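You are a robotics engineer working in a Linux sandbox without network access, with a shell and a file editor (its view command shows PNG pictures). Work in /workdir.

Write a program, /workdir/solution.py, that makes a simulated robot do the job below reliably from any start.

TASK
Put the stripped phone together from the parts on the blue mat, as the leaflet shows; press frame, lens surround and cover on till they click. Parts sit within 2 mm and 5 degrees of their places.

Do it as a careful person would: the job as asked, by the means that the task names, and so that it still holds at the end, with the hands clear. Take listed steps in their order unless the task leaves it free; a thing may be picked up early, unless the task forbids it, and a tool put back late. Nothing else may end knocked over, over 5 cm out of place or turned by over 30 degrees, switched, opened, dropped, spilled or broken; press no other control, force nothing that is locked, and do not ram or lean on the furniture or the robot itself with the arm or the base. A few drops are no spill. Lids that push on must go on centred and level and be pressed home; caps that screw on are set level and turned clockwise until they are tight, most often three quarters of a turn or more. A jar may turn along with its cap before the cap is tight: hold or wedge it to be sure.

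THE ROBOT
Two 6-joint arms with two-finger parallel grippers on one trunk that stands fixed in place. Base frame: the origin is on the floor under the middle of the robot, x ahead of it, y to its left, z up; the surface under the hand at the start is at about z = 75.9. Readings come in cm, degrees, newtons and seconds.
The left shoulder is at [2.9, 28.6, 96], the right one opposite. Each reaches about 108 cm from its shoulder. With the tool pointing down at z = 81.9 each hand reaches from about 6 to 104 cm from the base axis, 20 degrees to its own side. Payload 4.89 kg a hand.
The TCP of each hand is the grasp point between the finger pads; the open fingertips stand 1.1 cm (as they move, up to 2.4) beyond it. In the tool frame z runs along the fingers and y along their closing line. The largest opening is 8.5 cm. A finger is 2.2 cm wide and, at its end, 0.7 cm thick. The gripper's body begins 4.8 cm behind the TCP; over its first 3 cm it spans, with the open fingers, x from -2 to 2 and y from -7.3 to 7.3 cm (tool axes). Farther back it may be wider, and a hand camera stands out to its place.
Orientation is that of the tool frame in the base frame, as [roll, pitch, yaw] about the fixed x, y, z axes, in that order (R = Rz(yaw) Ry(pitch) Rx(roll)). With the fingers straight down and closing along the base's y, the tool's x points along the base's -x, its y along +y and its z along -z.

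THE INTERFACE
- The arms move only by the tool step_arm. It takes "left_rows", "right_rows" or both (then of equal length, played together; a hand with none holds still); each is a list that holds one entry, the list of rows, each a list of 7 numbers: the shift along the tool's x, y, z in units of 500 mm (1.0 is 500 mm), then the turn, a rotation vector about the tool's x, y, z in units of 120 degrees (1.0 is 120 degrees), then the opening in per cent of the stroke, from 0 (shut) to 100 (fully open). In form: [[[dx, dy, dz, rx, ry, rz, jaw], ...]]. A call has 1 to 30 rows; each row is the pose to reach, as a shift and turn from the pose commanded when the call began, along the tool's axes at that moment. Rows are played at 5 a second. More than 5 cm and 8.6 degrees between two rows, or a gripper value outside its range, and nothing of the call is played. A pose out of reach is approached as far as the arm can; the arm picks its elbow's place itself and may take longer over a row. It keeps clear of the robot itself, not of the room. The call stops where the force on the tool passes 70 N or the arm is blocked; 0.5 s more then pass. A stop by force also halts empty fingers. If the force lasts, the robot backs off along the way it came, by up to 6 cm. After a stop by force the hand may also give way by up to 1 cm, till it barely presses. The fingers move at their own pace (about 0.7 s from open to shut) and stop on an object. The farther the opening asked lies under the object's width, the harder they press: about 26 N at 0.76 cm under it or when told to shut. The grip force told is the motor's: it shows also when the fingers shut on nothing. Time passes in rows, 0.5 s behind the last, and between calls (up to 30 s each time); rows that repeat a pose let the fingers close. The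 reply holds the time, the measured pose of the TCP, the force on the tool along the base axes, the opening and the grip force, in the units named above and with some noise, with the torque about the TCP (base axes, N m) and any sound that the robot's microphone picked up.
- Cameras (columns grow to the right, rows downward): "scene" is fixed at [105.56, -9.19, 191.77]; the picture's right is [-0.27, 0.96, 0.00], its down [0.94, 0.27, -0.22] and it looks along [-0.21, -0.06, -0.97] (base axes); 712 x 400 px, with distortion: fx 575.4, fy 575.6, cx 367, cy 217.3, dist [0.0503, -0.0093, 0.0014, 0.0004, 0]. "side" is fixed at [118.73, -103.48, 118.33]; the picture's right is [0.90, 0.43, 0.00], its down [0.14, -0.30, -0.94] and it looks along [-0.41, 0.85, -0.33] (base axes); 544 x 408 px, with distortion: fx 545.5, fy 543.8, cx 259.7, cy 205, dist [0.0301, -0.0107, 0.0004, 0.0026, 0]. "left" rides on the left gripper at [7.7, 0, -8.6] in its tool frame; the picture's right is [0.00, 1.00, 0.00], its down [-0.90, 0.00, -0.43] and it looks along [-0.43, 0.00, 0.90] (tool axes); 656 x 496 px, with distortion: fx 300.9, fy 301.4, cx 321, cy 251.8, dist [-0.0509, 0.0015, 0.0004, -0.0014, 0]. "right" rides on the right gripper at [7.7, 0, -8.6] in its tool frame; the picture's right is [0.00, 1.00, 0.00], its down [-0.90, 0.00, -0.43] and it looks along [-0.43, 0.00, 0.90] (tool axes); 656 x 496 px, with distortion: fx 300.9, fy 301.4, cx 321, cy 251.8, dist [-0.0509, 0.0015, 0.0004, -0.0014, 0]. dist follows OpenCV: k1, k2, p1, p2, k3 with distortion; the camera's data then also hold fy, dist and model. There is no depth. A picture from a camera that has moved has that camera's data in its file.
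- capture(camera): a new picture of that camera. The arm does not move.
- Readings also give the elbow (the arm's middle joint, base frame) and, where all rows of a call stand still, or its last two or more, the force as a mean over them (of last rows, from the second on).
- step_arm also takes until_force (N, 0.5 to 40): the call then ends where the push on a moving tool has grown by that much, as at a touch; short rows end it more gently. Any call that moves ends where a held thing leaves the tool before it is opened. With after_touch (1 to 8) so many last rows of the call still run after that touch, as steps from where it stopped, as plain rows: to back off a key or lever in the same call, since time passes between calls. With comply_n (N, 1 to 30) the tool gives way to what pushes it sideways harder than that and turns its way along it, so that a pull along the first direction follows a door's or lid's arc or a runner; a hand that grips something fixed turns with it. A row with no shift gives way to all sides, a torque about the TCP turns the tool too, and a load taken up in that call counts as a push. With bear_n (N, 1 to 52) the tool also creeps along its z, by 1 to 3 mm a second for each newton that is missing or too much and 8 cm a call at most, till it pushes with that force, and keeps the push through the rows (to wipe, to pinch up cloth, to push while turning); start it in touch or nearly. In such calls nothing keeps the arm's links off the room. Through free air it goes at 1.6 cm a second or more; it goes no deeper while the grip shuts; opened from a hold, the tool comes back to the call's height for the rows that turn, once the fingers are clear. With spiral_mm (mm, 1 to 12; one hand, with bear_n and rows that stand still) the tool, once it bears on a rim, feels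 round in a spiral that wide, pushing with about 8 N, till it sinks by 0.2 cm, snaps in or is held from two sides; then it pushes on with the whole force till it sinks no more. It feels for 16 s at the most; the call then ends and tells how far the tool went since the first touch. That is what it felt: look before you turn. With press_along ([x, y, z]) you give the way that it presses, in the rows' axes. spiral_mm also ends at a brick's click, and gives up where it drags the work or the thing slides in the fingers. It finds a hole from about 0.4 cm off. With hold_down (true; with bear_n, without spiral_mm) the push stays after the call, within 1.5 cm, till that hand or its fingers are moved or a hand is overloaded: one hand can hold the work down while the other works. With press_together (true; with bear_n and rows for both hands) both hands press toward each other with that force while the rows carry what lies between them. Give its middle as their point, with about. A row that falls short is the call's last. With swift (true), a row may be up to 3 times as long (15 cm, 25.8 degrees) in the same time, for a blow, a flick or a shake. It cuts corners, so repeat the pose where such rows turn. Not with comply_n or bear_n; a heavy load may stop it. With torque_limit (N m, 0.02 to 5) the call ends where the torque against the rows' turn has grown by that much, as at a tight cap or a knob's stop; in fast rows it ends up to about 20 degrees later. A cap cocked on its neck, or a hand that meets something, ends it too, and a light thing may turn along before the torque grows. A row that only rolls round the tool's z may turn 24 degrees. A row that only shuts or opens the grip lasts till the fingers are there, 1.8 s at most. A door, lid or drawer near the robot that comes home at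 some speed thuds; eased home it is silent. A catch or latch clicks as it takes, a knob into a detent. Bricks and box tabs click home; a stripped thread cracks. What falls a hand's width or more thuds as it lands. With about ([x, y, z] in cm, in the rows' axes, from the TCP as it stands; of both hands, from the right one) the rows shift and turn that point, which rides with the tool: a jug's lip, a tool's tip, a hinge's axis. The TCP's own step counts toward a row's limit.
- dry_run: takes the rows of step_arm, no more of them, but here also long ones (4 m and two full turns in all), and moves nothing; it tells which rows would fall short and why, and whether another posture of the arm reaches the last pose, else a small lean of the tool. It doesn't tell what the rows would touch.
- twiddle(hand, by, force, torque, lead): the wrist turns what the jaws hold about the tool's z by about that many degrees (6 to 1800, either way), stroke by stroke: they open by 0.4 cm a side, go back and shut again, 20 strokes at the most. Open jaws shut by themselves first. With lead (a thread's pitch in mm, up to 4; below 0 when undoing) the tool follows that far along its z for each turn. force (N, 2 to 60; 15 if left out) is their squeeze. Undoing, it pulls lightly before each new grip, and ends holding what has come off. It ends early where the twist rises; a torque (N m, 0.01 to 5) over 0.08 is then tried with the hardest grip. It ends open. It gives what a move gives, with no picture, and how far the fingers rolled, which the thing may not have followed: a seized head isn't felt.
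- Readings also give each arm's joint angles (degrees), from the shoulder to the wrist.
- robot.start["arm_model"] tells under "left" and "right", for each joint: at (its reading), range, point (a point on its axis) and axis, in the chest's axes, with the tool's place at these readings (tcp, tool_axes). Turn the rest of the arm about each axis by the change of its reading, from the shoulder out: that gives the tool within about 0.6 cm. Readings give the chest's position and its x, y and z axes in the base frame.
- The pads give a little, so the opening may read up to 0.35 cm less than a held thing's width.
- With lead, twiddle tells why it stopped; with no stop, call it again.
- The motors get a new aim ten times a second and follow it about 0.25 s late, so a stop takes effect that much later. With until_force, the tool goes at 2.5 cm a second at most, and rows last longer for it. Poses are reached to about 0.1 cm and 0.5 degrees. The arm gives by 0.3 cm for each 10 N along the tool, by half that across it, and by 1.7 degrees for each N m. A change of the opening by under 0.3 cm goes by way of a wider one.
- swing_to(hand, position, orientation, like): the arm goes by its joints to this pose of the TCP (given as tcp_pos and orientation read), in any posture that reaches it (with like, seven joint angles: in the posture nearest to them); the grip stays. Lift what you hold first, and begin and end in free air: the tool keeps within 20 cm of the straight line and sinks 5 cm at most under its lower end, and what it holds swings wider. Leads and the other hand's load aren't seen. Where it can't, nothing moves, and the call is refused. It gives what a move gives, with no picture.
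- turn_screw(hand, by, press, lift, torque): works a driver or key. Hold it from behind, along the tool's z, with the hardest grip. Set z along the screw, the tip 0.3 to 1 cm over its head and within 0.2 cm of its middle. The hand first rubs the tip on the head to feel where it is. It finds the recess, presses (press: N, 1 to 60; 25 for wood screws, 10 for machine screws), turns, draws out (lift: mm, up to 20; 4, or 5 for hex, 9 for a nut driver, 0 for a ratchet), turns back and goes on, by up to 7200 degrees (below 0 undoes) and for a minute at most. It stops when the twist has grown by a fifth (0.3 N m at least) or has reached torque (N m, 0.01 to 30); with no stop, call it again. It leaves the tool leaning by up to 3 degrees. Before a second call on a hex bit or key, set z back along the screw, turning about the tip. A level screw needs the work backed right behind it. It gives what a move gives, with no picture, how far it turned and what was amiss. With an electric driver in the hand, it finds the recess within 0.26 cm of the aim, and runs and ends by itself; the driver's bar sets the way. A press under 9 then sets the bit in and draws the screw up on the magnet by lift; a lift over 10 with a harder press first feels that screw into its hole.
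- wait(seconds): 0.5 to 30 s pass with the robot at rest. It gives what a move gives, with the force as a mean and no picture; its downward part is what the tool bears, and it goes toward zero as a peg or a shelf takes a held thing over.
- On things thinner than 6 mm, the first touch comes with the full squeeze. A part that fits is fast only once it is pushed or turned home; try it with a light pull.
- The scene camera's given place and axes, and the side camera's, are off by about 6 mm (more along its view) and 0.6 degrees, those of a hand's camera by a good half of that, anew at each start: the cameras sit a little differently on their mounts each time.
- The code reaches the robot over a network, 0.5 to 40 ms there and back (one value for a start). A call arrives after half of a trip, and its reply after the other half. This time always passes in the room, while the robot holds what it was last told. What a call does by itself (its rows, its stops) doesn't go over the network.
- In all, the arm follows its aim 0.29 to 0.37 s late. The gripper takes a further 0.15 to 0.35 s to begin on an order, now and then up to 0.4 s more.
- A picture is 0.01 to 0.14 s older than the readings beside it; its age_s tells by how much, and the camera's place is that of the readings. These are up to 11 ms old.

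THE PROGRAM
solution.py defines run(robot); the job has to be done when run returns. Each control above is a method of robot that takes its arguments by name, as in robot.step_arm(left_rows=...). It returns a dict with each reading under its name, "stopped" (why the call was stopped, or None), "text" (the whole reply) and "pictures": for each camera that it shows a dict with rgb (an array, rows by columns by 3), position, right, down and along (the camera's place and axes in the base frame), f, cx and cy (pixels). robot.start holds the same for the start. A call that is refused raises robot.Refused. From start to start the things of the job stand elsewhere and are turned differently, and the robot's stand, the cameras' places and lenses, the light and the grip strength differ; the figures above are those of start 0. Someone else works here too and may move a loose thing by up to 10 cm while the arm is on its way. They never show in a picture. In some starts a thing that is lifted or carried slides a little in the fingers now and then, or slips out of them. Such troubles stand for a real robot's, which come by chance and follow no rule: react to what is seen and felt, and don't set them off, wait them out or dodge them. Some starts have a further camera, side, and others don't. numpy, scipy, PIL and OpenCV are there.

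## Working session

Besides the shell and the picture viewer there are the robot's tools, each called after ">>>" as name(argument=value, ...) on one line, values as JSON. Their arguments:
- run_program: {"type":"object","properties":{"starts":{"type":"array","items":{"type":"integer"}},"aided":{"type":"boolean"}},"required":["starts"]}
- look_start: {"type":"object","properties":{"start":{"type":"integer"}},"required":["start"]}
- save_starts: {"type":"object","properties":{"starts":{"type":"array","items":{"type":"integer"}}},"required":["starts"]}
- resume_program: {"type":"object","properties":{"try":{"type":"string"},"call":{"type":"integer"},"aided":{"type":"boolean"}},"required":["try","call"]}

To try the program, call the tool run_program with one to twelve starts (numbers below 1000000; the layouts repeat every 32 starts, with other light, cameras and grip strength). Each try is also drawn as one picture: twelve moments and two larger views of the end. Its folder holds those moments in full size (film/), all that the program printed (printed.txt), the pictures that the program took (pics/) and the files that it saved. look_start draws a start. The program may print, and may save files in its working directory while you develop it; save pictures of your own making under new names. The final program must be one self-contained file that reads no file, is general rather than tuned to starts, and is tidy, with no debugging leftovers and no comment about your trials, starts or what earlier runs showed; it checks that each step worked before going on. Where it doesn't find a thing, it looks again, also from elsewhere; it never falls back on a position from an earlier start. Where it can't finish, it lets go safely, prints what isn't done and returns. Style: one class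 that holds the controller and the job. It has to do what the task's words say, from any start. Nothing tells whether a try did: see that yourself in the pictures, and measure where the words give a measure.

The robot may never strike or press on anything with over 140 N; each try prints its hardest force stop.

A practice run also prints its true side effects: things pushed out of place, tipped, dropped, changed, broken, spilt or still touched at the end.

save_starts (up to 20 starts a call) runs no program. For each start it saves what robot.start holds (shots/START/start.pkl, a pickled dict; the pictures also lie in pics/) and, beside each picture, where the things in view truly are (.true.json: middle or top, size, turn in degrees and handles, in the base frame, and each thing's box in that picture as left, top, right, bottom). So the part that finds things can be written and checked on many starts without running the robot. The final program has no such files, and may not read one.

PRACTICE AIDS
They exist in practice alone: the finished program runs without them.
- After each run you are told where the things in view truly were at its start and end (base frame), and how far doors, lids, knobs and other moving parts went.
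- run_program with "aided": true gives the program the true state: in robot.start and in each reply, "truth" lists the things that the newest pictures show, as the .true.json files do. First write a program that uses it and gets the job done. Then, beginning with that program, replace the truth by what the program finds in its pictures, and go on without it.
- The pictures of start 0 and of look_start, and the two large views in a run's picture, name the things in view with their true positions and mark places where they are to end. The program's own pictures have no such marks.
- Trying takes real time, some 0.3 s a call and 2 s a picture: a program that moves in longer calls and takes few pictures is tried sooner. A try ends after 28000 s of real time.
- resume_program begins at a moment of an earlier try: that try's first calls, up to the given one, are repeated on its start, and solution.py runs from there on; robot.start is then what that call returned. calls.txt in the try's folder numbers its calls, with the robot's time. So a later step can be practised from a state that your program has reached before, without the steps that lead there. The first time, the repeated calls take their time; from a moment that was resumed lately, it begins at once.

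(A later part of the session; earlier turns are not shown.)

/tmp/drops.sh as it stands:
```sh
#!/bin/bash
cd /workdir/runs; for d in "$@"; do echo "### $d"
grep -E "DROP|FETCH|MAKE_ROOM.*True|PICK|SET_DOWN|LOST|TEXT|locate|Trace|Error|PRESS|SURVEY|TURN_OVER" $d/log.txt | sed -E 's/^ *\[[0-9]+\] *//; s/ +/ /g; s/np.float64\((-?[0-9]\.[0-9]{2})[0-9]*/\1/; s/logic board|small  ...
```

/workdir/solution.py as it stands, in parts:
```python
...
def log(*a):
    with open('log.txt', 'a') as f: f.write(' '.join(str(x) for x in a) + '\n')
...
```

>>> run_program(starts=[10,2,5,25,6,11,9,22,3,38,14,4], aided=true)

```text
start 10: the program ran to its end; ended at 1446 s after 807 calls; force stops 0; side effects: none; picture: runs/032_start10/film.png
truly, at the start (base frame, cm): logic board middle [90.6, -4.0, 77.5], turned -90.0 degrees; large camera middle [91.3, -11.8, 77.5], turned -90.0 degrees; small camera middle [91.3, -16.8, 77.5], turned -90.0 degrees; socket board middle [85.3, -11.8, 77.5], turned -90.0 degrees; phone loudspeaker middle [85.3, -17.3, 77.5], turned -90.0 degrees; vibration motor middle [78.3, -17.3, 77.5], turned -90.0 degrees; phone battery middle [80.3, -3.5, 77.5], turned -90.0 degrees; inner frame middle [82.8, 21.8, 77.6], turned -90.0 degrees; lens surround middle [78.3, -11.8, 77.5], turned -90.0 degrees; teal phone cover middle [84.6, 33.3, 77.4], turned -90.0 degrees; phone chassis middle [82.8, 9.0, 78.2], turned -90.0 degrees; blue repair mat middle [82.8, 9.0, 77.1], turned -90.0 degrees; phone rebuild leaflet middle [75.1, -49.1, 89.2], turned -103.0 degrees
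truly, at the end (base frame, cm): logic board middle [90.5, -4.0, 77.5], turned -90.0 degrees; large camera middle [91.2, -11.8, 77.5], turned -90.0 degrees; small camera middle [91.2, -16.8, 77.5], turned -90.0 degrees; socket board middle [85.2, -11.8, 77.5], turned -90.0 degrees; phone loudspeaker middle [85.2, -17.3, 77.5], turned -90.0 degrees; vibration motor middle [78.2, -17.3, 77.5], turned -90.0 degrees; phone battery middle [81.5, 2.2, 77.5], turned -90.0 degrees; inner frame middle [82.8, 21.8, 77.6], turned -90.0 degrees; lens surround middle [78.2, -11.8, 77.5], turned -90.0 degrees; teal phone cover middle [84.6, 33.3, 77.4], turned -90.0 degrees; phone chassis middle [82.8, 9.0, 78.2], turned -90.0 degrees; blue repair mat middle [82.7, 9.0, 77.1], turned -90.0 degrees; screw tray middle [102.5, 25.0, 76.6], turned -86.0 degrees; solder reel middle [107.2, 15.0, 77.1], turned -90.0 degrees; phone rebuild leaflet middle [75.1, -49.1, 89.2], turned -103.0 degrees; jar lid middle [102.0, 42.5, 82.1], turned -90.0 degrees
truly, parts that move: glue remover switch slides from 0 (shut) to 6 (open) mm: 0 at the start, 0 to 0 on the way, 0 at the end; screwdriver swivel turns from 0 (shut) to 360 (open) degrees: 0 at the start, 0 to 0 on the way, 0 at the end
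The battery slipped out of the fingers; looking for it.
calls 807 clock 1446.1 catches 0 real 1519s

start 2: the program ran to its end; ended at 1406 s after 789 calls; force stops 0; side effects: none; picture: runs/032_start2/film.png
truly, at the start (base frame, cm): logic board middle [85.6, -9.0, 77.5], turned -90.0 degrees; large camera middle [86.3, -16.8, 77.5], turned -90.0 degrees; small camera middle [86.3, -21.8, 77.5], turned -90.0 degrees; socket board middle [80.3, -16.8, 77.5], turned -90.0 degrees; phone loudspeaker middle [80.3, -22.3, 77.5], turned -90.0 degrees; vibration motor middle [73.3, -22.3, 77.5], turned -90.0 degrees; phone battery middle [75.3, -8.5, 77.5], turned -90.0 degrees; inner frame middle [77.8, 16.8, 77.6], turned -90.0 degrees; lens surround middle [73.3, -16.8, 77.5], turned -90.0 degrees; teal phone cover middle [79.6, 28.3, 77.4], turned -90.0 degrees; phone rebuild leaflet middle [71.2, -54.1, 89.2], turned -99.0 degrees; phone chassis middle [77.8, 4.0, 78.2], turned -90.0 degrees; blue repair mat middle [77.8, 4.0, 77.1], turned -90.0 degrees; electric glue remover middle [93.3, -32.2, 77.2], turned -38.0 degrees
truly, at the end (base frame, cm): logic board middle [85.6, -9.0, 77.5], turned -90.0 degrees; large camera middle [86.3, -16.8, 77.5], turned -90.0 degrees; small camera middle [86.3, -21.8, 77.5], turned -90.0 degrees; socket board middle [80.3, -16.8, 77.5], turned -90.0 degrees; phone loudspeaker middle [80.3, -22.3, 77.5], turned -90.0 degrees; vibration motor middle [73.3, -22.3, 77.5], turned -90.0 degrees; phone battery middle [76.7, -2.9, 77.5], turned -89.0 degrees; inner frame middle [77.8, 16.8, 77.6], turned -90.0 degrees; lens surround middle [73.3, -16.8, 77.5], turned -90.0 degrees; teal phone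 cover middle [79.6, 28.3, 77.4], turned -90.0 degrees; phone chassis middle [77.8, 3.9, 78.2], turned -90.0 degrees; blue repair mat middle [77.8, 4.0, 77.1], turned -90.0 degrees; phone rebuild leaflet middle [71.2, -54.1, 89.2], turned -99.0 degrees; screw tray middle [97.5, 20.0, 76.6], turned -86.0 degrees; solder reel middle [102.2, 10.0, 77.1], turned -90.0 degrees; jar lid middle [97.0, 37.5, 82.1], turned -90.0 degrees
truly, parts that move: glue remover switch slides from 0 (shut) to 6 (open) mm: 0 at the start, 0 to 0 on the way, 0 at the end; screwdriver swivel turns from 0 (shut) to 360 (open) degrees: 0 at the start, 0 to 0 on the way, 0 at the end
The battery slipped out of the fingers; looking for it.
The battery slipped out of the fingers; looking for it.
The battery slipped out of the fingers; looking for it.
The battery slipped out of the fingers; looking for it.
calls 789 clock 1406.2 catches 0 real 1473s

start 5: the program ran to its end; ended at 1382 s after 747 calls; force stops 0; side effects: none; picture: runs/032_start5/film.png
truly, at the start (base frame, cm): logic board middle [80.6, 11.0, 77.5], turned -90.0 degrees; large camera middle [81.3, 3.2, 77.5], turned -90.0 degrees; small camera middle [81.3, -1.8, 77.5], turned -90.0 degrees; socket board middle [75.3, 3.2, 77.5], turned -90.0 degrees; phone loudspeaker middle [75.3, -2.3, 77.5], turned -90.0 degrees; vibration motor middle [68.3, -2.3, 77.5], turned -90.0 degrees; phone battery middle [70.3, 11.5, 77.5], turned -90.0 degrees; inner frame middle [72.8, 36.8, 77.6], turned -90.0 degrees; lens surround middle [68.3, 3.2, 77.5], turned -90.0 degrees; teal phone cover middle [74.6, 48.3, 77.4], turned -90.0 degrees; phone rebuild leaflet middle [66.2, -33.6, 89.2], turned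 -99.0 degrees; phone chassis middle [72.8, 24.0, 78.2], turned -90.0 degrees; blue repair mat middle [72.8, 24.0, 77.1], turned -90.0 degrees; electric glue remover middle [88.3, -12.2, 77.2], turned -38.0 degrees; opened phone middle [91.1, -25.2, 76.6], turned -9.0 degrees; charging port middle [89.9, -32.7, 76.7], slid to -0.0 (shut 0.0, open 0.0)
truly, at the end (base frame, cm): logic board middle [80.5, 11.0, 77.5], turned -90.0 degrees; large camera middle [81.2, 3.2, 77.5], turned -90.0 degrees; small camera middle [81.2, -1.8, 77.5], turned -90.0 degrees; socket board middle [75.2, 3.2, 77.5], turned -90.0 degrees; phone loudspeaker middle [75.2, -2.3, 77.5], turned -90.0 degrees; vibration motor middle [68.2, -2.3, 77.5], turned -90.0 degrees; phone battery middle [74.0, 17.1, 77.5], turned -90.0 degrees; inner frame middle [72.8, 36.8, 77.6], turned -90.0 degrees; lens surround middle [68.2, 3.2, 77.5], turned -90.0 degrees; teal phone cover middle [74.6, 48.3, 77.4], turned -90.0 degrees; phone chassis middle [72.8, 24.0, 78.2], turned -90.0 degrees; blue repair mat middle [72.7, 24.0, 77.1], turned -90.0 degrees; phone rebuild leaflet middle [66.2, -33.6, 89.2], turned -99.0 degrees; electric glue remover middle [88.3, -12.2, 77.2], turned -38.0 degrees; screw tray middle [92.5, 40.0, 76.6], turned -86.0 degrees; opened phone middle [91.1, -25.2, 76.6], turned -9.0 degrees
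truly, parts that move: charging port slides from 0 (shut) to 0 (open) mm: -0 at the start, -0 to -0 on the way, -0 at the end; glue remover switch slides from 0 (shut) to 6 (open) mm: 0 at the start, 0 to 0 on the way, 0 at the end; screwdriver swivel turns from 0 (shut) to 360 (open) degrees: 0 at the start, 0 to 0 on the way, 0 at the end
The battery slipped out of the fingers; looking for it.
The battery slipped out of the fingers; looking for it.
calls 747 clock 1382.0 catches 0 real 1449s

start 25: the program ran to its end; ended at 1399 s after 772 calls; force stops 0; side effects: none; picture: runs/032_start25/film.png
truly, at the start (base frame, cm): logic board middle [90.6, -9.0, 77.5], turned -90.0 degrees; large camera middle [91.3, -16.8, 77.5], turned -90.0 degrees; small camera middle [91.3, -21.8, 77.5], turned -90.0 degrees; socket board middle [85.3, -16.8, 77.5], turned -90.0 degrees; phone loudspeaker middle [85.3, -22.3, 77.5], turned -90.0 degrees; vibration motor middle [78.3, -22.3, 77.5], turned -90.0 degrees; phone battery middle [80.3, -8.5, 77.5], turned -90.0 degrees; inner frame middle [82.8, 16.8, 77.6], turned -90.0 degrees; lens surround middle [78.3, -16.8, 77.5], turned -90.0 degrees; teal phone cover middle [84.6, 28.3, 77.4], turned -90.0 degrees; phone rebuild leaflet middle [75.8, -52.2, 89.2], turned -100.0 degrees; phone chassis middle [82.8, 4.0, 78.2], turned -90.0 degrees; blue repair mat middle [82.8, 4.0, 77.1], turned -90.0 degrees
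truly, at the end (base frame, cm): logic board middle [90.5, -9.0, 77.5], turned -90.0 degrees; large camera middle [91.2, -16.8, 77.5], turned -90.0 degrees; small camera middle [91.2, -21.8, 77.5], turned -90.0 degrees; socket board middle [85.2, -16.8, 77.5], turned -90.0 degrees; phone loudspeaker middle [85.2, -22.3, 77.5], turned -90.0 degrees; vibration motor middle [78.2, -22.3, 77.5], turned -90.0 degrees; phone battery middle [83.5, -3.0, 77.5], turned -90.0 degrees; inner frame middle [82.7, 16.8, 77.6], turned -90.0 degrees; lens surround middle [78.2, -16.8, 77.5], turned -90.0 degrees; teal phone cover middle [84.6, 28.3, 77.4], turned -90.0 degrees; phone chassis middle [82.7, 3.9, 78.2], turned -90.0 degrees; blue repair mat middle [82.7, 4.0, 77.1], turned -90.0 degrees; phone rebuild leaflet middle [75.8, -52.2, 89.2], turned -100.0 degrees; screw tray middle [102.5, 20.0, 76.6], turned -86.0 degrees; solder reel middle [107.2, 10.0, 77.1], turned -90.0 degrees; jar lid middle [102.0, 37.5, 82.1], turned -90.0 degrees
truly, parts that move: glue remover switch slides from 0 (shut) to 6 (open) mm: 0 at the start, 0 to 0 on the way, 0 at the end; screwdriver swivel turns from 0 (shut) to 360 (open) degrees: 0 at the start, 0 to 0 on the way, 0 at the end
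The battery slipped out of the fingers; looking for it.
The battery slipped out of the fingers; looking for it.
The battery slipped out of the fingers; looking for it.
The battery slipped out of the fingers; looking for it.
The battery slipped out of the fingers; looking for it.
calls 772 clock 1398.7 catches 0 real 1529s

start 6: the program ran to its end; ended at 387 s after 213 calls; force stops 0; side effects: none; picture: runs/032_start6/film.png
truly, at the start (base frame, cm): logic board middle [85.6, 6.0, 77.5], turned -90.0 degrees; large camera middle [86.3, -1.8, 77.5], turned -90.0 degrees; small camera middle [86.3, -6.8, 77.5], turned -90.0 degrees; socket board middle [80.3, -1.8, 77.5], turned -90.0 degrees; phone loudspeaker middle [80.3, -7.3, 77.5], turned -90.0 degrees; vibration motor middle [73.3, -7.3, 77.5], turned -90.0 degrees; phone battery middle [75.3, 6.5, 77.5], turned -90.0 degrees; inner frame middle [77.8, 31.8, 77.6], turned -90.0 degrees; lens surround middle [73.3, -1.8, 77.5], turned -90.0 degrees; teal phone cover middle [79.6, 43.3, 77.4], turned -90.0 degrees; phone rebuild leaflet middle [69.2, -36.1, 89.2], turned -104.0 degrees; phone chassis middle [77.8, 19.0, 78.2], turned -90.0 degrees; blue repair mat middle [77.8, 19.0, 77.1], turned -90.0 degrees
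truly, at the end (base frame, cm): logic board middle [85.6, 6.0, 77.5], turned -90.0 degrees; large camera middle [86.3, -1.8, 77.5], turned -90.0 degrees; small camera middle [86.3, -6.8, 77.5], turned -90.0 degrees; socket board middle [80.3, -1.8, 77.5], turned -90.0 degrees; phone loudspeaker middle [80.3, -7.3, 77.5], turned -90.0 degrees; vibration motor middle [73.3, -7.3, 77.5], turned -90.0 degrees; phone battery middle [75.3, 6.5, 77.5], turned -90.0 degrees; inner frame middle [77.8, 19.0, 78.4], turned -90.0 degrees; lens surround middle [83.5, 21.0, 78.8], turned -89.0 degrees; teal phone cover middle [79.6, 43.3, 77.4], turned -90.0 degrees; phone chassis middle [77.8, 19.0, 78.2], turned -90.0 degrees; blue repair mat middle [77.8, 19.0, 77.1], turned -90.0 degrees; phone rebuild leaflet middle [69.2, -36.1, 89.2], turned -104.0 degrees; screw tray middle [97.5, 35.0, 76.6], turned -86.0 degrees; solder reel middle [102.2, 25.0, 77.1], turned -90.0 degrees; jar lid middle [97.0, 52.5, 82.1], turned -90.0 degrees
truly, parts that move: glue remover switch slides from 0 (shut) to 6 (open) mm: 0 at the start, 0 to 0 on the way, 0 at the end; screwdriver swivel turns from 0 (shut) to 360 (open) degrees: 0 at the start, 0 to 0 on the way, 0 at the end; glue remover rod turns from 0 (shut) to 360 (open) degrees: 0 at the start, 0 to 0 on the way, 0 at the end
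calls 213 clock 386.8 catches 2 real 557s

start 11: the program ran to its end; ended at 2847 s after 922 calls; force stops 0; side effects: none; picture: runs/032_start11/film.png
truly, at the start (base frame, cm): logic board middle [85.6, -4.0, 77.5], turned -90.0 degrees; large camera middle [86.3, -11.8, 77.5], turned -90.0 degrees; small camera middle [86.3, -16.8, 77.5], turned -90.0 degrees; socket board middle [80.3, -11.8, 77.5], turned -90.0 degrees; phone loudspeaker middle [80.3, -17.3, 77.5], turned -90.0 degrees; vibration motor middle [73.3, -17.3, 77.5], turned -90.0 degrees; phone battery middle [75.3, -3.5, 77.5], turned -90.0 degrees; inner frame middle [77.8, 21.8, 77.6], turned -90.0 degrees; lens surround middle [73.3, -11.8, 77.5], turned -90.0 degrees; teal phone cover middle [79.6, 33.3, 77.4], turned -90.0 degrees; phone rebuild leaflet middle [69.8, -51.0, 89.2], turned -105.0 degrees; phone chassis middle [77.8, 9.0, 78.2], turned -90.0 degrees; blue repair mat middle [77.8, 9.0, 77.1], turned -90.0 degrees
truly, at the end (base frame, cm): logic board middle [85.6, -4.0, 77.5], turned -90.0 degrees; large camera middle [86.3, -11.8, 77.5], turned -90.0 degrees; small camera middle [86.3, -16.8, 77.5], turned -90.0 degrees; socket board middle [80.3, -11.8, 77.5], turned -90.0 degrees; phone loudspeaker middle [80.3, -17.3, 77.5], turned -90.0 degrees; vibration motor middle [73.3, -17.3, 77.5], turned -90.0 degrees; phone battery middle [75.3, -3.5, 77.5], turned -90.0 degrees; inner frame middle [77.8, 9.0, 78.4], turned -90.0 degrees; lens surround middle [80.7, 4.1, 77.7], turned -90.0 degrees; teal phone cover middle [79.6, 33.3, 77.4], turned -90.0 degrees; phone chassis middle [77.8, 9.0, 78.2], turned -90.0 degrees; blue repair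 mat middle [77.8, 9.0, 77.1], turned -90.0 degrees; phone rebuild leaflet middle [69.8, -51.0, 89.2], turned -105.0 degrees; screw tray middle [97.5, 25.0, 76.6], turned -86.0 degrees; solder reel middle [102.2, 15.0, 77.1], turned -90.0 degrees; jar lid middle [97.0, 42.5, 82.1], turned -90.0 degrees
truly, parts that move: glue remover switch slides from 0 (shut) to 6 (open) mm: 0 at the start, 0 to 0 on the way, 0 at the end; screwdriver swivel turns from 0 (shut) to 360 (open) degrees: 0 at the start, 0 to 0 on the way, 0 at the end; glue remover rod turns from 0 (shut) to 360 (open) degrees: 0 at the start, 0 to 0 on the way, 0 at the end
calls 922 clock 2846.8 catches 1 real 3722s

start 9: the program ran to its end; ended at 2818 s after 885 calls; force stops 0; side effects: none; picture: runs/032_start9/film.png
truly, at the start (base frame, cm): logic board middle [90.6, 6.0, 77.5], turned -90.0 degrees; large camera middle [91.3, -1.8, 77.5], turned -90.0 degrees; small camera middle [91.3, -6.8, 77.5], turned -90.0 degrees; socket board middle [85.3, -1.8, 77.5], turned -90.0 degrees; phone loudspeaker middle [85.3, -7.3, 77.5], turned -90.0 degrees; vibration motor middle [78.3, -7.3, 77.5], turned -90.0 degrees; phone battery middle [80.3, 6.5, 77.5], turned -90.0 degrees; inner frame middle [82.8, 31.8, 77.6], turned -90.0 degrees; lens surround middle [78.3, -1.8, 77.5], turned -90.0 degrees; teal phone cover middle [84.6, 43.3, 77.4], turned -90.0 degrees; phone rebuild leaflet middle [76.4, -35.7, 89.2], turned -104.0 degrees; phone chassis middle [82.8, 19.0, 78.2], turned -90.0 degrees; blue repair mat middle [82.8, 19.0, 77.1], turned -90.0 degrees
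truly, at the end (base frame, cm): logic board middle [90.6, 6.0, 77.5], turned -90.0 degrees; large camera middle [91.3, -1.8, 77.5], turned -90.0 degrees; small camera middle [91.3, -6.8, 77.5], turned -90.0 degrees; socket board middle [85.3, -1.8, 77.5], turned -90.0 degrees; phone loudspeaker middle [85.3, -7.3, 77.5], turned -90.0 degrees; vibration motor middle [78.3, -7.3, 77.5], turned -90.0 degrees; phone battery middle [80.3, 6.5, 77.5], turned -90.0 degrees; inner frame middle [82.8, 19.0, 78.4], turned -90.0 degrees; lens surround middle [85.6, 14.0, 77.7], turned -90.0 degrees; teal phone cover middle [84.6, 43.3, 77.4], turned -90.0 degrees; phone chassis middle [82.8, 19.0, 78.2], turned -90.0 degrees; blue repair mat middle [82.8, 19.0, 77.1], turned -90.0 degrees; phone rebuild leaflet middle [76.4, -35.7, 89.2], turned -104.0 degrees; screw tray middle [102.5, 35.0, 76.6], turned -86.0 degrees; solder reel middle [107.2, 25.0, 77.1], turned -90.0 degrees; jar lid middle [102.0, 52.5, 82.1], turned -90.0 degrees
truly, parts that move: glue remover switch slides from 0 (shut) to 6 (open) mm: 0 at the start, 0 to 0 on the way, 0 at the end; screwdriver swivel turns from 0 (shut) to 360 (open) degrees: 0 at the start, 0 to 0 on the way, 0 at the end; glue remover rod turns from 0 (shut) to 360 (open) degrees: 0 at the start, 0 to 0 on the way, 0 at the end
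calls 885 clock 2818.5 catches 1 real 3688s

start 22: the program ran to its end; ended at 2453 s after 766 calls; force stops 0; side effects: none; picture: runs/032_start22/film.png
truly, at the start (base frame, cm): logic board middle [90.6, -4.0, 77.5], turned -90.0 degrees; large camera middle [91.3, -11.8, 77.5], turned -90.0 degrees; small camera middle [91.3, -16.8, 77.5], turned -90.0 degrees; socket board middle [85.3, -11.8, 77.5], turned -90.0 degrees; phone loudspeaker middle [85.3, -17.3, 77.5], turned -90.0 degrees; vibration motor middle [78.3, -17.3, 77.5], turned -90.0 degrees; phone battery middle [80.3, -3.5, 77.5], turned -90.0 degrees; inner frame middle [82.8, 21.8, 77.6], turned -90.0 degrees; lens surround middle [78.3, -11.8, 77.5], turned -90.0 degrees; teal phone cover middle [84.6, 33.3, 77.4], turned -90.0 degrees; phone rebuild leaflet middle [74.6, -48.8, 89.2], turned -105.0 degrees; phone chassis middle [82.8, 9.0, 78.2], turned -90.0 degrees; blue repair mat middle [82.8, 9.0, 77.1], turned -90.0 degrees
truly, at the end (base frame, cm): logic board middle [90.6, -4.0, 77.5], turned -90.0 degrees; large camera middle [91.3, -11.8, 77.5], turned -90.0 degrees; small camera middle [91.3, -16.8, 77.5], turned -90.0 degrees; socket board middle [85.3, -11.8, 77.5], turned -90.0 degrees; phone loudspeaker middle [78.0, 3.9, 77.5], turned -94.0 degrees; vibration motor middle [78.3, -17.3, 77.5], turned -90.0 degrees; phone battery middle [80.3, -3.5, 77.5], turned -90.0 degrees; inner frame middle [82.8, 21.8, 77.6], turned -90.0 degrees; lens surround middle [78.3, -11.8, 77.5], turned -90.0 degrees; teal phone cover middle [84.6, 33.3, 77.4], turned -90.0 degrees; phone chassis middle [82.9, 9.0, 78.2], turned -90.0 degrees; blue repair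 mat middle [82.8, 9.0, 77.1], turned -90.0 degrees; phone rebuild leaflet middle [74.6, -48.8, 89.2], turned -105.0 degrees; screw tray middle [102.5, 25.0, 76.6], turned -86.0 degrees; solder reel middle [107.2, 15.0, 77.1], turned -90.0 degrees; jar lid middle [102.0, 42.5, 82.1], turned -90.0 degrees
truly, parts that move: glue remover switch slides from 0 (shut) to 6 (open) mm: 0 at the start, 0 to 0 on the way, 0 at the end; screwdriver swivel turns from 0 (shut) to 360 (open) degrees: 0 at the start, 0 to 0 on the way, 0 at the end; glue remover rod turns from 0 (shut) to 360 (open) degrees: 0 at the start, 0 to 0 on the way, 0 at the end
calls 766 clock 2453.2 catches 0 real 3272s

start 3: the program ran to its end; ended at 248 s after 130 calls; force stops 0; side effects: none; picture: runs/032_start3/film.png
truly, at the start (base frame, cm): logic board middle [80.6, -4.0, 77.5], turned -90.0 degrees; large camera middle [81.3, -11.8, 77.5], turned -90.0 degrees; small camera middle [81.3, -16.8, 77.5], turned -90.0 degrees; socket board middle [75.3, -11.8, 77.5], turned -90.0 degrees; phone loudspeaker middle [75.3, -17.3, 77.5], turned -90.0 degrees; vibration motor middle [68.3, -17.3, 77.5], turned -90.0 degrees; phone battery middle [70.3, -3.5, 77.5], turned -90.0 degrees; inner frame middle [72.8, 21.8, 77.6], turned -90.0 degrees; lens surround middle [68.3, -11.8, 77.5], turned -90.0 degrees; teal phone cover middle [74.6, 33.3, 77.4], turned -90.0 degrees; phone rebuild leaflet middle [64.7, -46.8, 89.2], turned -103.0 degrees; phone chassis middle [72.8, 9.0, 78.2], turned -90.0 degrees; glue remover switch middle [87.8, -26.7, 78.7], slid to 0.0 (shut 0.0, open 0.6); blue repair mat middle [72.8, 9.0, 77.1], turned -90.0 degrees; electric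 glue remover middle [88.3, -27.2, 77.2], turned -38.0 degrees; opened phone middle [91.1, -40.2, 76.6], turned -9.0 degrees
truly, at the end (base frame, cm): logic board middle [80.6, -4.0, 77.5], turned -90.0 degrees; large camera middle [81.3, -11.8, 77.5], turned -90.0 degrees; small camera middle [81.3, -16.8, 77.5], turned -90.0 degrees; socket board middle [75.3, -11.8, 77.5], turned -90.0 degrees; phone loudspeaker middle [66.1, 11.3, 78.3], turned -90.0 degrees; vibration motor middle [68.3, -17.3, 77.5], turned -90.0 degrees; phone battery middle [70.3, -3.5, 77.5], turned -90.0 degrees; inner frame middle [72.8, 21.8, 77.6], turned -90.0 degrees; lens surround middle [68.3, -11.8, 77.5], turned -90.0 degrees; teal phone cover middle [74.6, 33.3, 77.4], turned -90.0 degrees; phone chassis middle [72.7, 9.0, 78.2], turned -90.0 degrees; phone rebuild leaflet middle [64.7, -46.8, 89.2], turned -103.0 degrees; blue repair mat middle [72.8, 9.0, 77.1], turned -90.0 degrees; electric glue remover middle [88.3, -27.2, 77.2], turned -38.0 degrees; opened phone middle [91.1, -40.2, 76.6], turned -9.0 degrees; glue remover rod middle [94.4, -31.9, 77.3], turned to 0.0 degrees (shut 0.0, open 360.0)
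truly, parts that move: glue remover switch slides from 0 (shut) to 6 (open) mm: 0 at the start, 0 to 0 on the way, 0 at the end; screwdriver swivel turns from 0 (shut) to 360 (open) degrees: 0 at the start, 0 to 0 on the way, 0 at the end; glue remover rod turns from 0 (shut) to 360 (open) degrees: 0 at the start, 0 to 0 on the way, 0 at the end
calls 130 clock 248.2 catches 0 real 420s

start 38: the program ran to its end; ended at 313 s after 157 calls; force stops 0; side effects: none; picture: runs/032_start38/film.png
truly, at the start (base frame, cm): logic board middle [85.6, 6.0, 77.5], turned -90.0 degrees; large camera middle [86.3, -1.8, 77.5], turned -90.0 degrees; small camera middle [86.3, -6.8, 77.5], turned -90.0 degrees; socket board middle [80.3, -1.8, 77.5], turned -90.0 degrees; phone loudspeaker middle [80.3, -7.3, 77.5], turned -90.0 degrees; vibration motor middle [73.3, -7.3, 77.5], turned -90.0 degrees; phone battery middle [75.3, 6.5, 77.5], turned -90.0 degrees; inner frame middle [77.8, 31.8, 77.6], turned -90.0 degrees; lens surround middle [73.3, -1.8, 77.5], turned -90.0 degrees; teal phone cover middle [79.6, 43.3, 77.4], turned -90.0 degrees; phone rebuild leaflet middle [69.2, -36.1, 89.2], turned -104.0 degrees; glue remover switch middle [92.8, -16.7, 78.7], slid to 0.0 (shut 0.0, open 0.6); phone chassis middle [77.8, 19.0, 78.2], turned -90.0 degrees; electric glue remover middle [93.3, -17.2, 77.2], turned -38.0 degrees; blue repair mat middle [77.8, 19.0, 77.1], turned -90.0 degrees; opened phone middle [96.1, -30.2, 76.6], turned -9.0 degrees
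truly, at the end (base frame, cm): logic board middle [85.6, 6.0, 77.5], turned -90.0 degrees; large camera middle [86.3, -1.8, 77.5], turned -90.0 degrees; small camera middle [86.3, -6.8, 77.5], turned -90.0 degrees; socket board middle [71.3, 18.6, 78.3], turned -90.0 degrees; phone loudspeaker middle [80.3, -7.3, 77.5], turned -90.0 degrees; vibration motor middle [73.3, -7.3, 77.5], turned -90.0 degrees; phone battery middle [75.3, 6.5, 77.5], turned -90.0 degrees; inner frame middle [77.8, 31.8, 77.6], turned -90.0 degrees; lens surround middle [73.3, -1.8, 77.5], turned -90.0 degrees; teal phone cover middle [79.6, 43.3, 77.4], turned -90.0 degrees; phone rebuild leaflet middle [69.2, -36.1, 89.2], turned -104.0 degrees; phone chassis middle [77.8, 19.0, 78.2], turned -90.0 degrees; blue repair mat middle [77.8, 19.0, 77.1], turned -90.0 degrees; screw tray middle [97.5, 35.0, 76.6], turned -86.0 degrees; glue remover switch middle [92.8, -16.7, 78.7], slid to 0.0 (shut 0.0, open 0.6); electric glue remover middle [93.3, -17.2, 77.2], turned -38.0 degrees
truly, parts that move: glue remover switch slides from 0 (shut) to 6 (open) mm: 0 at the start, 0 to 0 on the way, 0 at the end; screwdriver swivel turns from 0 (shut) to 360 (open) degrees: 0 at the start, 0 to 0 on the way, 0 at the end
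calls 157 clock 313.3 catches 0 real 528s

start 14: the program ran to its end; ended at 336 s after 173 calls; force stops 0; side effects: none; picture: runs/032_start14/film.png
truly, at the start (base frame, cm): logic board middle [90.6, 1.0, 77.5], turned -90.0 degrees; large camera middle [91.3, -6.8, 77.5], turned -90.0 degrees; small camera middle [91.3, -11.8, 77.5], turned -90.0 degrees; socket board middle [85.3, -6.8, 77.5], turned -90.0 degrees; phone loudspeaker middle [85.3, -12.3, 77.5], turned -90.0 degrees; vibration motor middle [78.3, -12.3, 77.5], turned -90.0 degrees; phone battery middle [80.3, 1.5, 77.5], turned -90.0 degrees; inner frame middle [82.8, 26.8, 77.6], turned -90.0 degrees; lens surround middle [78.3, -6.8, 77.5], turned -90.0 degrees; teal phone cover middle [84.6, 38.3, 77.4], turned -90.0 degrees; phone rebuild leaflet middle [75.6, -45.4, 89.2], turned -103.0 degrees; phone chassis middle [82.8, 14.0, 78.2], turned -90.0 degrees; blue repair mat middle [82.8, 14.0, 77.1], turned -90.0 degrees
truly, at the end (base frame, cm): logic board middle [90.6, 1.0, 77.5], turned -90.0 degrees; large camera middle [91.3, -6.8, 77.5], turned -90.0 degrees; small camera middle [91.3, -11.8, 77.5], turned -90.0 degrees; socket board middle [76.2, 13.6, 78.3], turned -90.0 degrees; phone loudspeaker middle [85.3, -12.3, 77.5], turned -90.0 degrees; vibration motor middle [78.3, -12.3, 77.5], turned -90.0 degrees; phone battery middle [80.4, 1.4, 77.5], turned -91.0 degrees; inner frame middle [82.8, 26.8, 77.6], turned -90.0 degrees; lens surround middle [78.3, -6.8, 77.5], turned -90.0 degrees; teal phone cover middle [84.6, 38.3, 77.4], turned -90.0 degrees; phone chassis middle [82.8, 14.0, 78.2], turned -90.0 degrees; blue repair mat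 middle [82.8, 14.0, 77.1], turned -90.0 degrees; phone rebuild leaflet middle [75.6, -45.4, 89.2], turned -103.0 degrees; screw tray middle [102.5, 30.0, 76.6], turned -86.0 degrees; solder reel middle [107.2, 20.0, 77.1], turned -90.0 degrees; jar lid middle [102.0, 47.5, 82.1], turned -90.0 degrees
truly, parts that move: glue remover switch slides from 0 (shut) to 6 (open) mm: 0 at the start, 0 to 0 on the way, 0 at the end; screwdriver swivel turns from 0 (shut) to 360 (open) degrees: 0 at the start, 0 to 0 on the way, 0 at the end; glue remover rod turns from 0 (shut) to 360 (open) degrees: 0 at the start, 0 to 0 on the way, 0 at the end
calls 173 clock 336.3 catches 0 real 528s

start 4: the program ran to its end; ended at 1007 s after 463 calls; force stops 0; side effects: none; picture: runs/032_start4/film.png
truly, at the start (base frame, cm): logic board middle [80.6, -4.0, 77.5], turned -90.0 degrees; large camera middle [81.3, -11.8, 77.5], turned -90.0 degrees; small camera middle [81.3, -16.8, 77.5], turned -90.0 degrees; socket board middle [75.3, -11.8, 77.5], turned -90.0 degrees; phone loudspeaker middle [75.3, -17.3, 77.5], turned -90.0 degrees; vibration motor middle [68.3, -17.3, 77.5], turned -90.0 degrees; phone battery middle [70.3, -3.5, 77.5], turned -90.0 degrees; inner frame middle [72.8, 21.8, 77.6], turned -90.0 degrees; lens surround middle [68.3, -11.8, 77.5], turned -90.0 degrees; teal phone cover middle [74.6, 33.3, 77.4], turned -90.0 degrees; phone chassis middle [72.8, 9.0, 78.2], turned -90.0 degrees; blue repair mat middle [72.8, 9.0, 77.1], turned -90.0 degrees; phone rebuild leaflet middle [65.0, -49.6, 89.2], turned -104.0 degrees; screw tray middle [92.5, 25.0, 76.6], turned -86.0 degrees; jar lid middle [92.0, 42.5, 82.1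], turned -90.0 degrees; solder reel middle [97.2, 15.0, 77.1], turned -90.0 degrees
truly, at the end (base frame, cm): logic board middle [78.6, 9.0, 78.3], turned -90.0 degrees; large camera middle [79.5, 11.0, 78.4], turned -91.0 degrees; small camera middle [77.3, 4.0, 77.1], turned 160.0 degrees; socket board middle [75.3, -11.8, 77.5], turned -90.0 degrees; phone loudspeaker middle [75.3, -17.3, 77.5], turned -90.0 degrees; vibration motor middle [68.4, -17.3, 77.5], turned -90.0 degrees; phone battery middle [70.3, -3.5, 77.5], turned -90.0 degrees; inner frame middle [72.8, 21.8, 77.6], turned -90.0 degrees; lens surround middle [68.3, -11.8, 77.5], turned -90.0 degrees; teal phone cover middle [74.6, 33.3, 77.4], turned -90.0 degrees; phone chassis middle [72.9, 9.0, 78.2], turned -90.0 degrees; blue repair mat middle [72.8, 9.0, 77.1], turned -90.0 degrees; phone rebuild leaflet middle [65.0, -49.6, 89.2], turned -104.0 degrees; screw tray middle [92.5, 25.0, 76.6], turned -86.0 degrees; solder reel middle [97.2, 15.0, 77.1], turned -90.0 degrees; jar lid middle [92.0, 42.5, 82.1], turned -90.0 degrees
truly, parts that move: glue remover switch slides from 0 (shut) to 6 (open) mm: 0 at the start, 0 to 0 on the way, 0 at the end; screwdriver swivel turns from 0 (shut) to 360 (open) degrees: 0 at the start, 0 to 0 on the way, 0 at the end; glue remover rod turns from 0 (shut) to 360 (open) degrees: 0 at the start, 0 to 0 on the way, 0 at the end
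calls 463 clock 1007.5 catches 0 real 1264s
```

```bash
cd /workdir; cp dev/job.py dev/job_v9.py; cp dev/job_v7.py solution.py; bash /tmp/drops.sh $(cd runs; ls -d 032_*) | cut -c1-420; cat > /tmp/tilts.sh <<'E'
cd /workdir/runs; for d in "$@"; do echo -n "$d: "; grep -E "DROP|TURN_OVER|TRUTH (lens|phone loud|socket|large)" $d/log.txt | sed -E 's/.*DROP [a-z ]+ ([-0-9.]+) ([-0-9.]+).*/|drop \1,\2:/; s/.*TURN_OVER.*/T/; s/.*\], ([-0-9.]+), ([0-9]+), .*/\2/' | uniq | tr '\n' ' ' | cut -c1-300; echo; done
E
bash /tmp/tilts.sh 032_start{6,11,9,22,3,38,14,4}
```

```text
### 032_start10
survey (-2.5,-12.4,-0.8 r-0,-0,-0) P  
  DROP -1.4,-6.4: (-1.3,-6.4,-0.7 r16,0,-1) SHOVE (-1.3,-6.4,-0.7 r16,0,-1) SHOVE (-1.3,-6.4,-0.7 r15,0,-1) SHOVE (-0.1,-6.5,-0.7 r16,0,-1) p-FAIL (-0.1,-6.3,-0.6 r13,0,-1) SHOVE (-1.3,-6.5,-0.7 r15,0,-1) SHOVE (0.2,-6.5,-0.7 r16,0,-0) SHOVE (0.2,-6.5,-0.7 r16,0,-0) SHOVE (1.2,-6.6,-0.7 r15,0,-0) p-FAIL (1.2,-6.5,-0.7 r13,0,-0) SHOVE (-1.3,-6.5,-0.7 r15,-0,-0) SHOVE (-1.3,-6.6,-0.7 r16,-0,-0) SHOVE (0.5,-6.7,-0.8 r15

### 032_start11
survey (-0.0,12.8,-0.8 r0,0,-0) P snap PRESS  -> (-0.00), True) OK True (-4.4,-20.8,-0.8 r0,0,0) P  
  DROP 2.5,-5.3: (2.2,-5.1,-0.6 r47,1,-0) P D (1.4,9.9,-1.6 r0,-0,-0) P  
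  DROP 3,-4.8: none survey none (1.2,-0.2,-0.1 r4,169,-44) p-FAIL TURN none survey none none none survey none none none survey none (1.8,3.3,-1.0 r0,179,-0) p-FAIL TURN none survey none none none survey none none none survey none none none survey none none none survey none none none survey none none none survey none none none survey none (1.2,-0.2,-0.1 r5,169,-45) p-FAIL TURN none survey none none none survey none no

### 032_start14
survey (2.5,-20.7,-0.8 r-0,0,-0) P D (-9.4,-10.1,-1.6 r-0,-0,-0) P  
  DROP -4.8,-4.6: (-4.8,-6.9,-1.6 r-3,-179,-0) P TURN (-0.0,-6.9,-1.6 r0,-0,0) P  
  DROP -4.6,-5.0: (-4.5,-5.0,-0.6 r41,3,-9) P D (-9.4,-10.0,-1.6 r0,-0,-2) P PRESS  -> (-0.02), True) OK True 

### 032_start2
survey (-2.5,-12.4,-0.8 r-0,-0,-0) P  
  DROP -1.4,-6.5: (-1.3,-6.5,-0.7 r15,0,-1) SHOVE (-1.3,-6.6,-0.7 r15,0,-1) SHOVE (0.0,-6.5,-0.7 r15,0,-1) SHOVE (-1.3,-6.7,-0.7 r15,-0,0) LOST p-FAIL (-1.3,-6.7,-0.8 r15,-0,0) SHOVE (-1.3,-6.7,-0.7 r15,0,0) SHOVE (0.4,-6.9,-0.8 r14,0,-0) SHOVE (1.1,-6.9,-0.8 r14,-0,-0) SHOVE (1.2,-6.9,-0.8 r14,0,-0) p-FAIL (1.2,-6.8,-0.8 r14,-0,-0) SHOVE (-0.6,-6.9,-0.8 r14,-0,0) SHOVE (-1.3,-7.0,-0.8 r14,0,-0) SHOVE (-1.3,-6.8,-0.7

### 032_start22
survey (2.5,-26.2,-0.8 r0,0,-0) P D (-10.0,-10.0,-1.6 r0,0,-0) P  
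  DROP -4.8,-4.3: (-4.8,-6.6,-1.6 r-1,-179,-0) P TURN (-0.5,-6.6,-1.6 r0,0,-22) P  
  DROP -4.6,-4.7: none survey none none survey none none survey none none survey (2.1,1.9,0.0 r127,127,-0) p-FAIL TURN none survey none none survey none none survey none none survey none none survey (-6.4,1.8,0.4 r6,169,10) p-FAIL TURN none survey PRESS  -> (-0.31), np.False_) none survey PRESS  -> (-0.37), np.False_) none survey p-FAIL survey none survey p-FAIL none survey p-FAIL none survey p-FAIL survey none surve

### 032_start25
survey (-2.5,-12.4,-0.8 r-0,0,0) P  
  DROP -1.2,-6.4: (-1.2,-6.6,-0.8 r16,0,0) SHOVE (-1.2,-6.6,-0.8 r15,0,0) SHOVE (-1.3,-6.6,-0.8 r16,0,0) SHOVE (0.3,-6.7,-0.7 r15,0,-0) p-FAIL (0.3,-6.7,-0.8 r15,-0,-0) SHOVE (-1.2,-6.7,-0.8 r15,-0,0) SHOVE (0.3,-6.9,-0.8 r14,-0,-0) SHOVE (1.2,-6.9,-0.8 r14,0,-0) SHOVE (-1.2,-6.8,-0.8 r15,-0,0) LOST p-FAIL (-1.3,-6.8,-0.8 r15,-0,0) SHOVE (-1.3,-6.8,-0.8 r15,0,0) SHOVE (0.7,-7.0,-0.8 r14,0,-0) SHOVE (0.6,-6.6,-0.7 r13

### 032_start3
survey (2.5,-26.2,-0.8 r0,0,0) P  
  DROP -4.6,-4.9: (-4.2,-6.6,-1.6 r33,-176,-0) P TURN (-0.0,-6.7,-1.6 r0,-0,-1) P  
  DROP -5,-3.8: (-4.9,-3.8,0.2 r9,-0,1) P PRESS  -> (0.04), True) OK True 

### 032_start38
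survey (2.4,-20.8,-0.8 r0,-0,-0) P  
  DROP -4.5,-5.3: (-4.8,-4.7,-0.8 r-118,135,-0) p-FAIL TURN (-4.7,-5.1,-0.5 r45,1,3) P D (-10.0,-9.9,-1.6 r0,0,2) P  
  DROP -4.8,-4.3: (-4.9,-6.7,-1.6 r-3,-179,0) P TURN (0.1,-6.9,-1.6 r0,0,2) P PRESS  -> (0.01), True) OK True 

### 032_start4
survey (7.8,-12.9,-0.8 r0,0,-0) P PRESS  -> (0.02), True) OK True (8.5,-20.7,-0.8 r-0,0,-0) P D (4.4,-8.9,-1.6 r0,0,-0) P  
  DROP 7,-4.8: none survey none (-9.4,1.9,-1.9 r5,169,8) p-FAIL TURN (-6.6,2.1,0.1 r-0,180,-0) SHOVE TURN none survey (8.6,-25.8,-1.6 r-16,179,0) P TURN (0.0,-7.1,-1.6 r8,179,0) P TURN (-0.5,-5.8,-1.6 r-61,169,-0) p-FAIL TURN (-0.5,-5.9,-1.6 r-61,169,-0) p-FAIL TURN (-0.6,-5.8,-1.4 r-59,169,0) p-FAIL TURN (-0.3,-6.1,-1.6 r54,-171,0) SHOVE TURN (-0.2,-5.9,-1.6 r-61,169,0) p-FAIL TURN (-0.1,-6.1,-1.6 r-36,176,-0) P TUR
  DROP 7.1,-5.1: none survey (8.3,-5.3,-1.1 r-10,179,-0) p-FAIL TURN (7.0,-5.7,-1.6 r-9,179,-0) P TURN (-0.7,-5.8,-1.6 r-0,0,0) P PRESS  -> (0.01), True) OK True 

### 032_start5
survey (-2.5,-12.5,-0.8 r0,-0,-0) P  
  DROP -1.3,-6.3: (-1.3,-6.3,-0.7 r16,0,-0) SHOVE (-1.3,-6.3,-0.7 r17,0,-0) SHOVE (0.4,-6.4,-0.7 r16,0,-0) SHOVE (1.2,-6.4,-0.7 r16,-0,-0) P  
  DROP -1.3,-6.7: (-1.1,-6.7,-0.8 r15,-0,-0) p-FAIL (-1.1,-6.7,-0.8 r15,-0,-0) SHOVE (-1.3,-6.7,-0.8 r15,-0,-0) SHOVE (0.4,-6.8,-0.8 r15,-0,-0) SHOVE (-1.2,-6.8,-0.8 r15,-0,0) SHOVE (-1.3,-6.9,-0.8 r15,-0,-0) p-FAIL (-1.3,-6.9,-0.8 r15,0,-0) SHOVE (-1.2,-6.6,-0.7 r15,-0,1) SHOVE (0.4,-6.8,-0.8 r15,0,-0) SHOVE (1.2,-6.8,-0.8 r15,0,-0) SHOVE (1.2,-6.8,-0.8 r15,-0,-0) <left> LOST p-FAIL (1.2,-6.8,-0.8 r15,-0,0) SHOVE (-

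### 032_start6
survey (0.0,12.8,-0.8 r-0,0,-0) P snap PRESS  -> (-0.00), True) OK True (-4.5,-20.7,-0.8 r0,0,0) P  
  DROP 3.2,-4.5: (7.1,-9.6,0.7 r0,0,0) p-FAIL (3.3,-6.7,-1.6 r0,180,0) P TURN (0.0,-6.7,-1.6 r0,0,-0) P  
  DROP 2.5,-5.1: (2.5,-5.0,-0.7 r51,-0,0) P D (1.4,10.0,-1.6 r-0,0,0) P snap PRESS  -> (-0.00), True) OK True 

### 032_start9
survey (-0.0,12.7,-0.8 r-0,-0,-0) P snap PRESS  -> (-0.00), True) OK True (-4.4,-20.8,-0.8 r0,0,-0) P  
  DROP 3,-4.9: none survey (7.2,-9.5,0.8 r0,180,-0) p-FAIL TURN none survey none none none survey none none none survey (7.2,-9.5,0.8 r0,179,0) p-FAIL TURN none survey none none none survey none none none survey (7.2,-9.6,0.8 r0,179,0) p-FAIL TURN none survey none none none survey (7.3,-9.7,0.6 r1,179,-0) SHOVE TURN none survey none none none survey none none none survey (7.2,-9.6,0.7 r0,179,-0) p-FAIL TURN none surv

032_start6: 2 |drop 3.2,-4.5: 180 T 0 |drop 2.5,-5.1: 51 0 2 

032_start11: 6 |drop 2.5,-5.3: 46 0 |drop 3,-4.8: 69 T 69 T 68 T 

032_start9: 3 |drop 3,-4.9: 63 T 

032_start22: 0 2 |drop -4.8,-4.3: 180 T 0 |drop -4.6,-4.7: 72 T 71 70 T 

032_start3: 0 |drop -4.6,-4.9: 180 T 0 |drop -5,-3.8: 8 1 

032_start38: 2 |drop -4.5,-5.3: 46 T 46 0 2 |drop -4.8,-4.3: 178 179 T 0 1 

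032_start14: 4 0 |drop -4.8,-4.6: 178 T 0 |drop -4.6,-5.0: 42 45 0 

032_start4: 2 0 1 |drop 7,-4.8: 180 T |drop 7.1,-5.1: 180 T 174 T 0 
```

```bash
cd /workdir; ls; ls dev; cmp solution.py dev/job_v7.py && echo "solution = v7"; wc -l solution.py dev/job_v8.py dev/job_v9.py; cat dev/mk.py; ls /tmp/*.py /tmp/*.sh
```

```text
dev
pics
runs
shots
solution.py
start0
__pycache__
ba.py
base.py
cam.py
cfg.json
corr5.npy
dbg.py
exp1.py
exp2.py
exp3.py
exp4.py
exp5.py
exp6.py
exp7.py
exp_drag.py
exp_drop.py
exp_drops.py
exp_shift.py
job.py
job_v1.py
job_v2.py
job_v3.py
job_v4.py
job_v5.py
job_v6.py
job_v7.py
job_v8.py
job_v9.py
kin.py
matches.pkl
measure.py
mk.py
mont.py
plan.json
show.py
solution = v7
  1188 solution.py
  1210 dev/job_v8.py
  1250 dev/job_v9.py
  3648 total
import sys,json
cfg=dict(wrap=['calibrate','survey','pick','set_down','free_spot','put_in','press','slide','follow_phone','turn_over'])
for a in sys.argv[1:]:
    if '=' in a:
        k,v=a.split('=',1); cfg[k]=int(v) if v.lstrip('-').isdigit() else v
json.dump(cfg,open('/workdir/dev/cfg.json','w'))
s=open('/workdir/dev/job.py').read()
if 'final' not in sys.argv: s+=open('/workdir/dev/dbg.py').read()
open('/workdir/solution.py','w').write(s)
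/tmp/brief.sh
/tmp/c2.py
/tmp/c3.py
/tmp/clear.py
/tmp/crop.py
/tmp/drops.sh
/tmp/ed1.py
/tmp/ed2.py
/tmp/ed3.py
/tmp/ed4.py
/tmp/ed5.py
/tmp/ed6.py
/tmp/ed7.py
/tmp/edlib.py
/tmp/fin.py
/tmp/gal.py
/tmp/inner.py
/tmp/lean.py
/tmp/lean2.py
/tmp/m2.py
/tmp/m3.py
/tmp/rect.py
/tmp/replay.py
/tmp/s.py
/tmp/s2.py
/tmp/s3.py
/tmp/t1.py
/tmp/t2.py
/tmp/t_c.py
/tmp/t_cal.py
/tmp/t_cal2.py
/tmp/t_d.py
/tmp/t_flip.py
/tmp/t_flip0.py
/tmp/t_grasp.py
/tmp/t_hold.py
/tmp/t_hold0.py
/tmp/t_hold2.py
/tmp/t_hold3.py
/tmp/t_loc.py
/tmp/t_one.py
/tmp/t_ov.py
/tmp/t_reg.py
/tmp/t_shove.py
/tmp/t_shove2.py
/tmp/t_steep.py
/tmp/t_steep2.py
/tmp/t_sur.py
/tmp/t_tilt.py
/tmp/t_tilt2.py
/tmp/t_tilt3.py
/tmp/t_view.py
/tmp/t_wr.py
/tmp/tilts.sh
```

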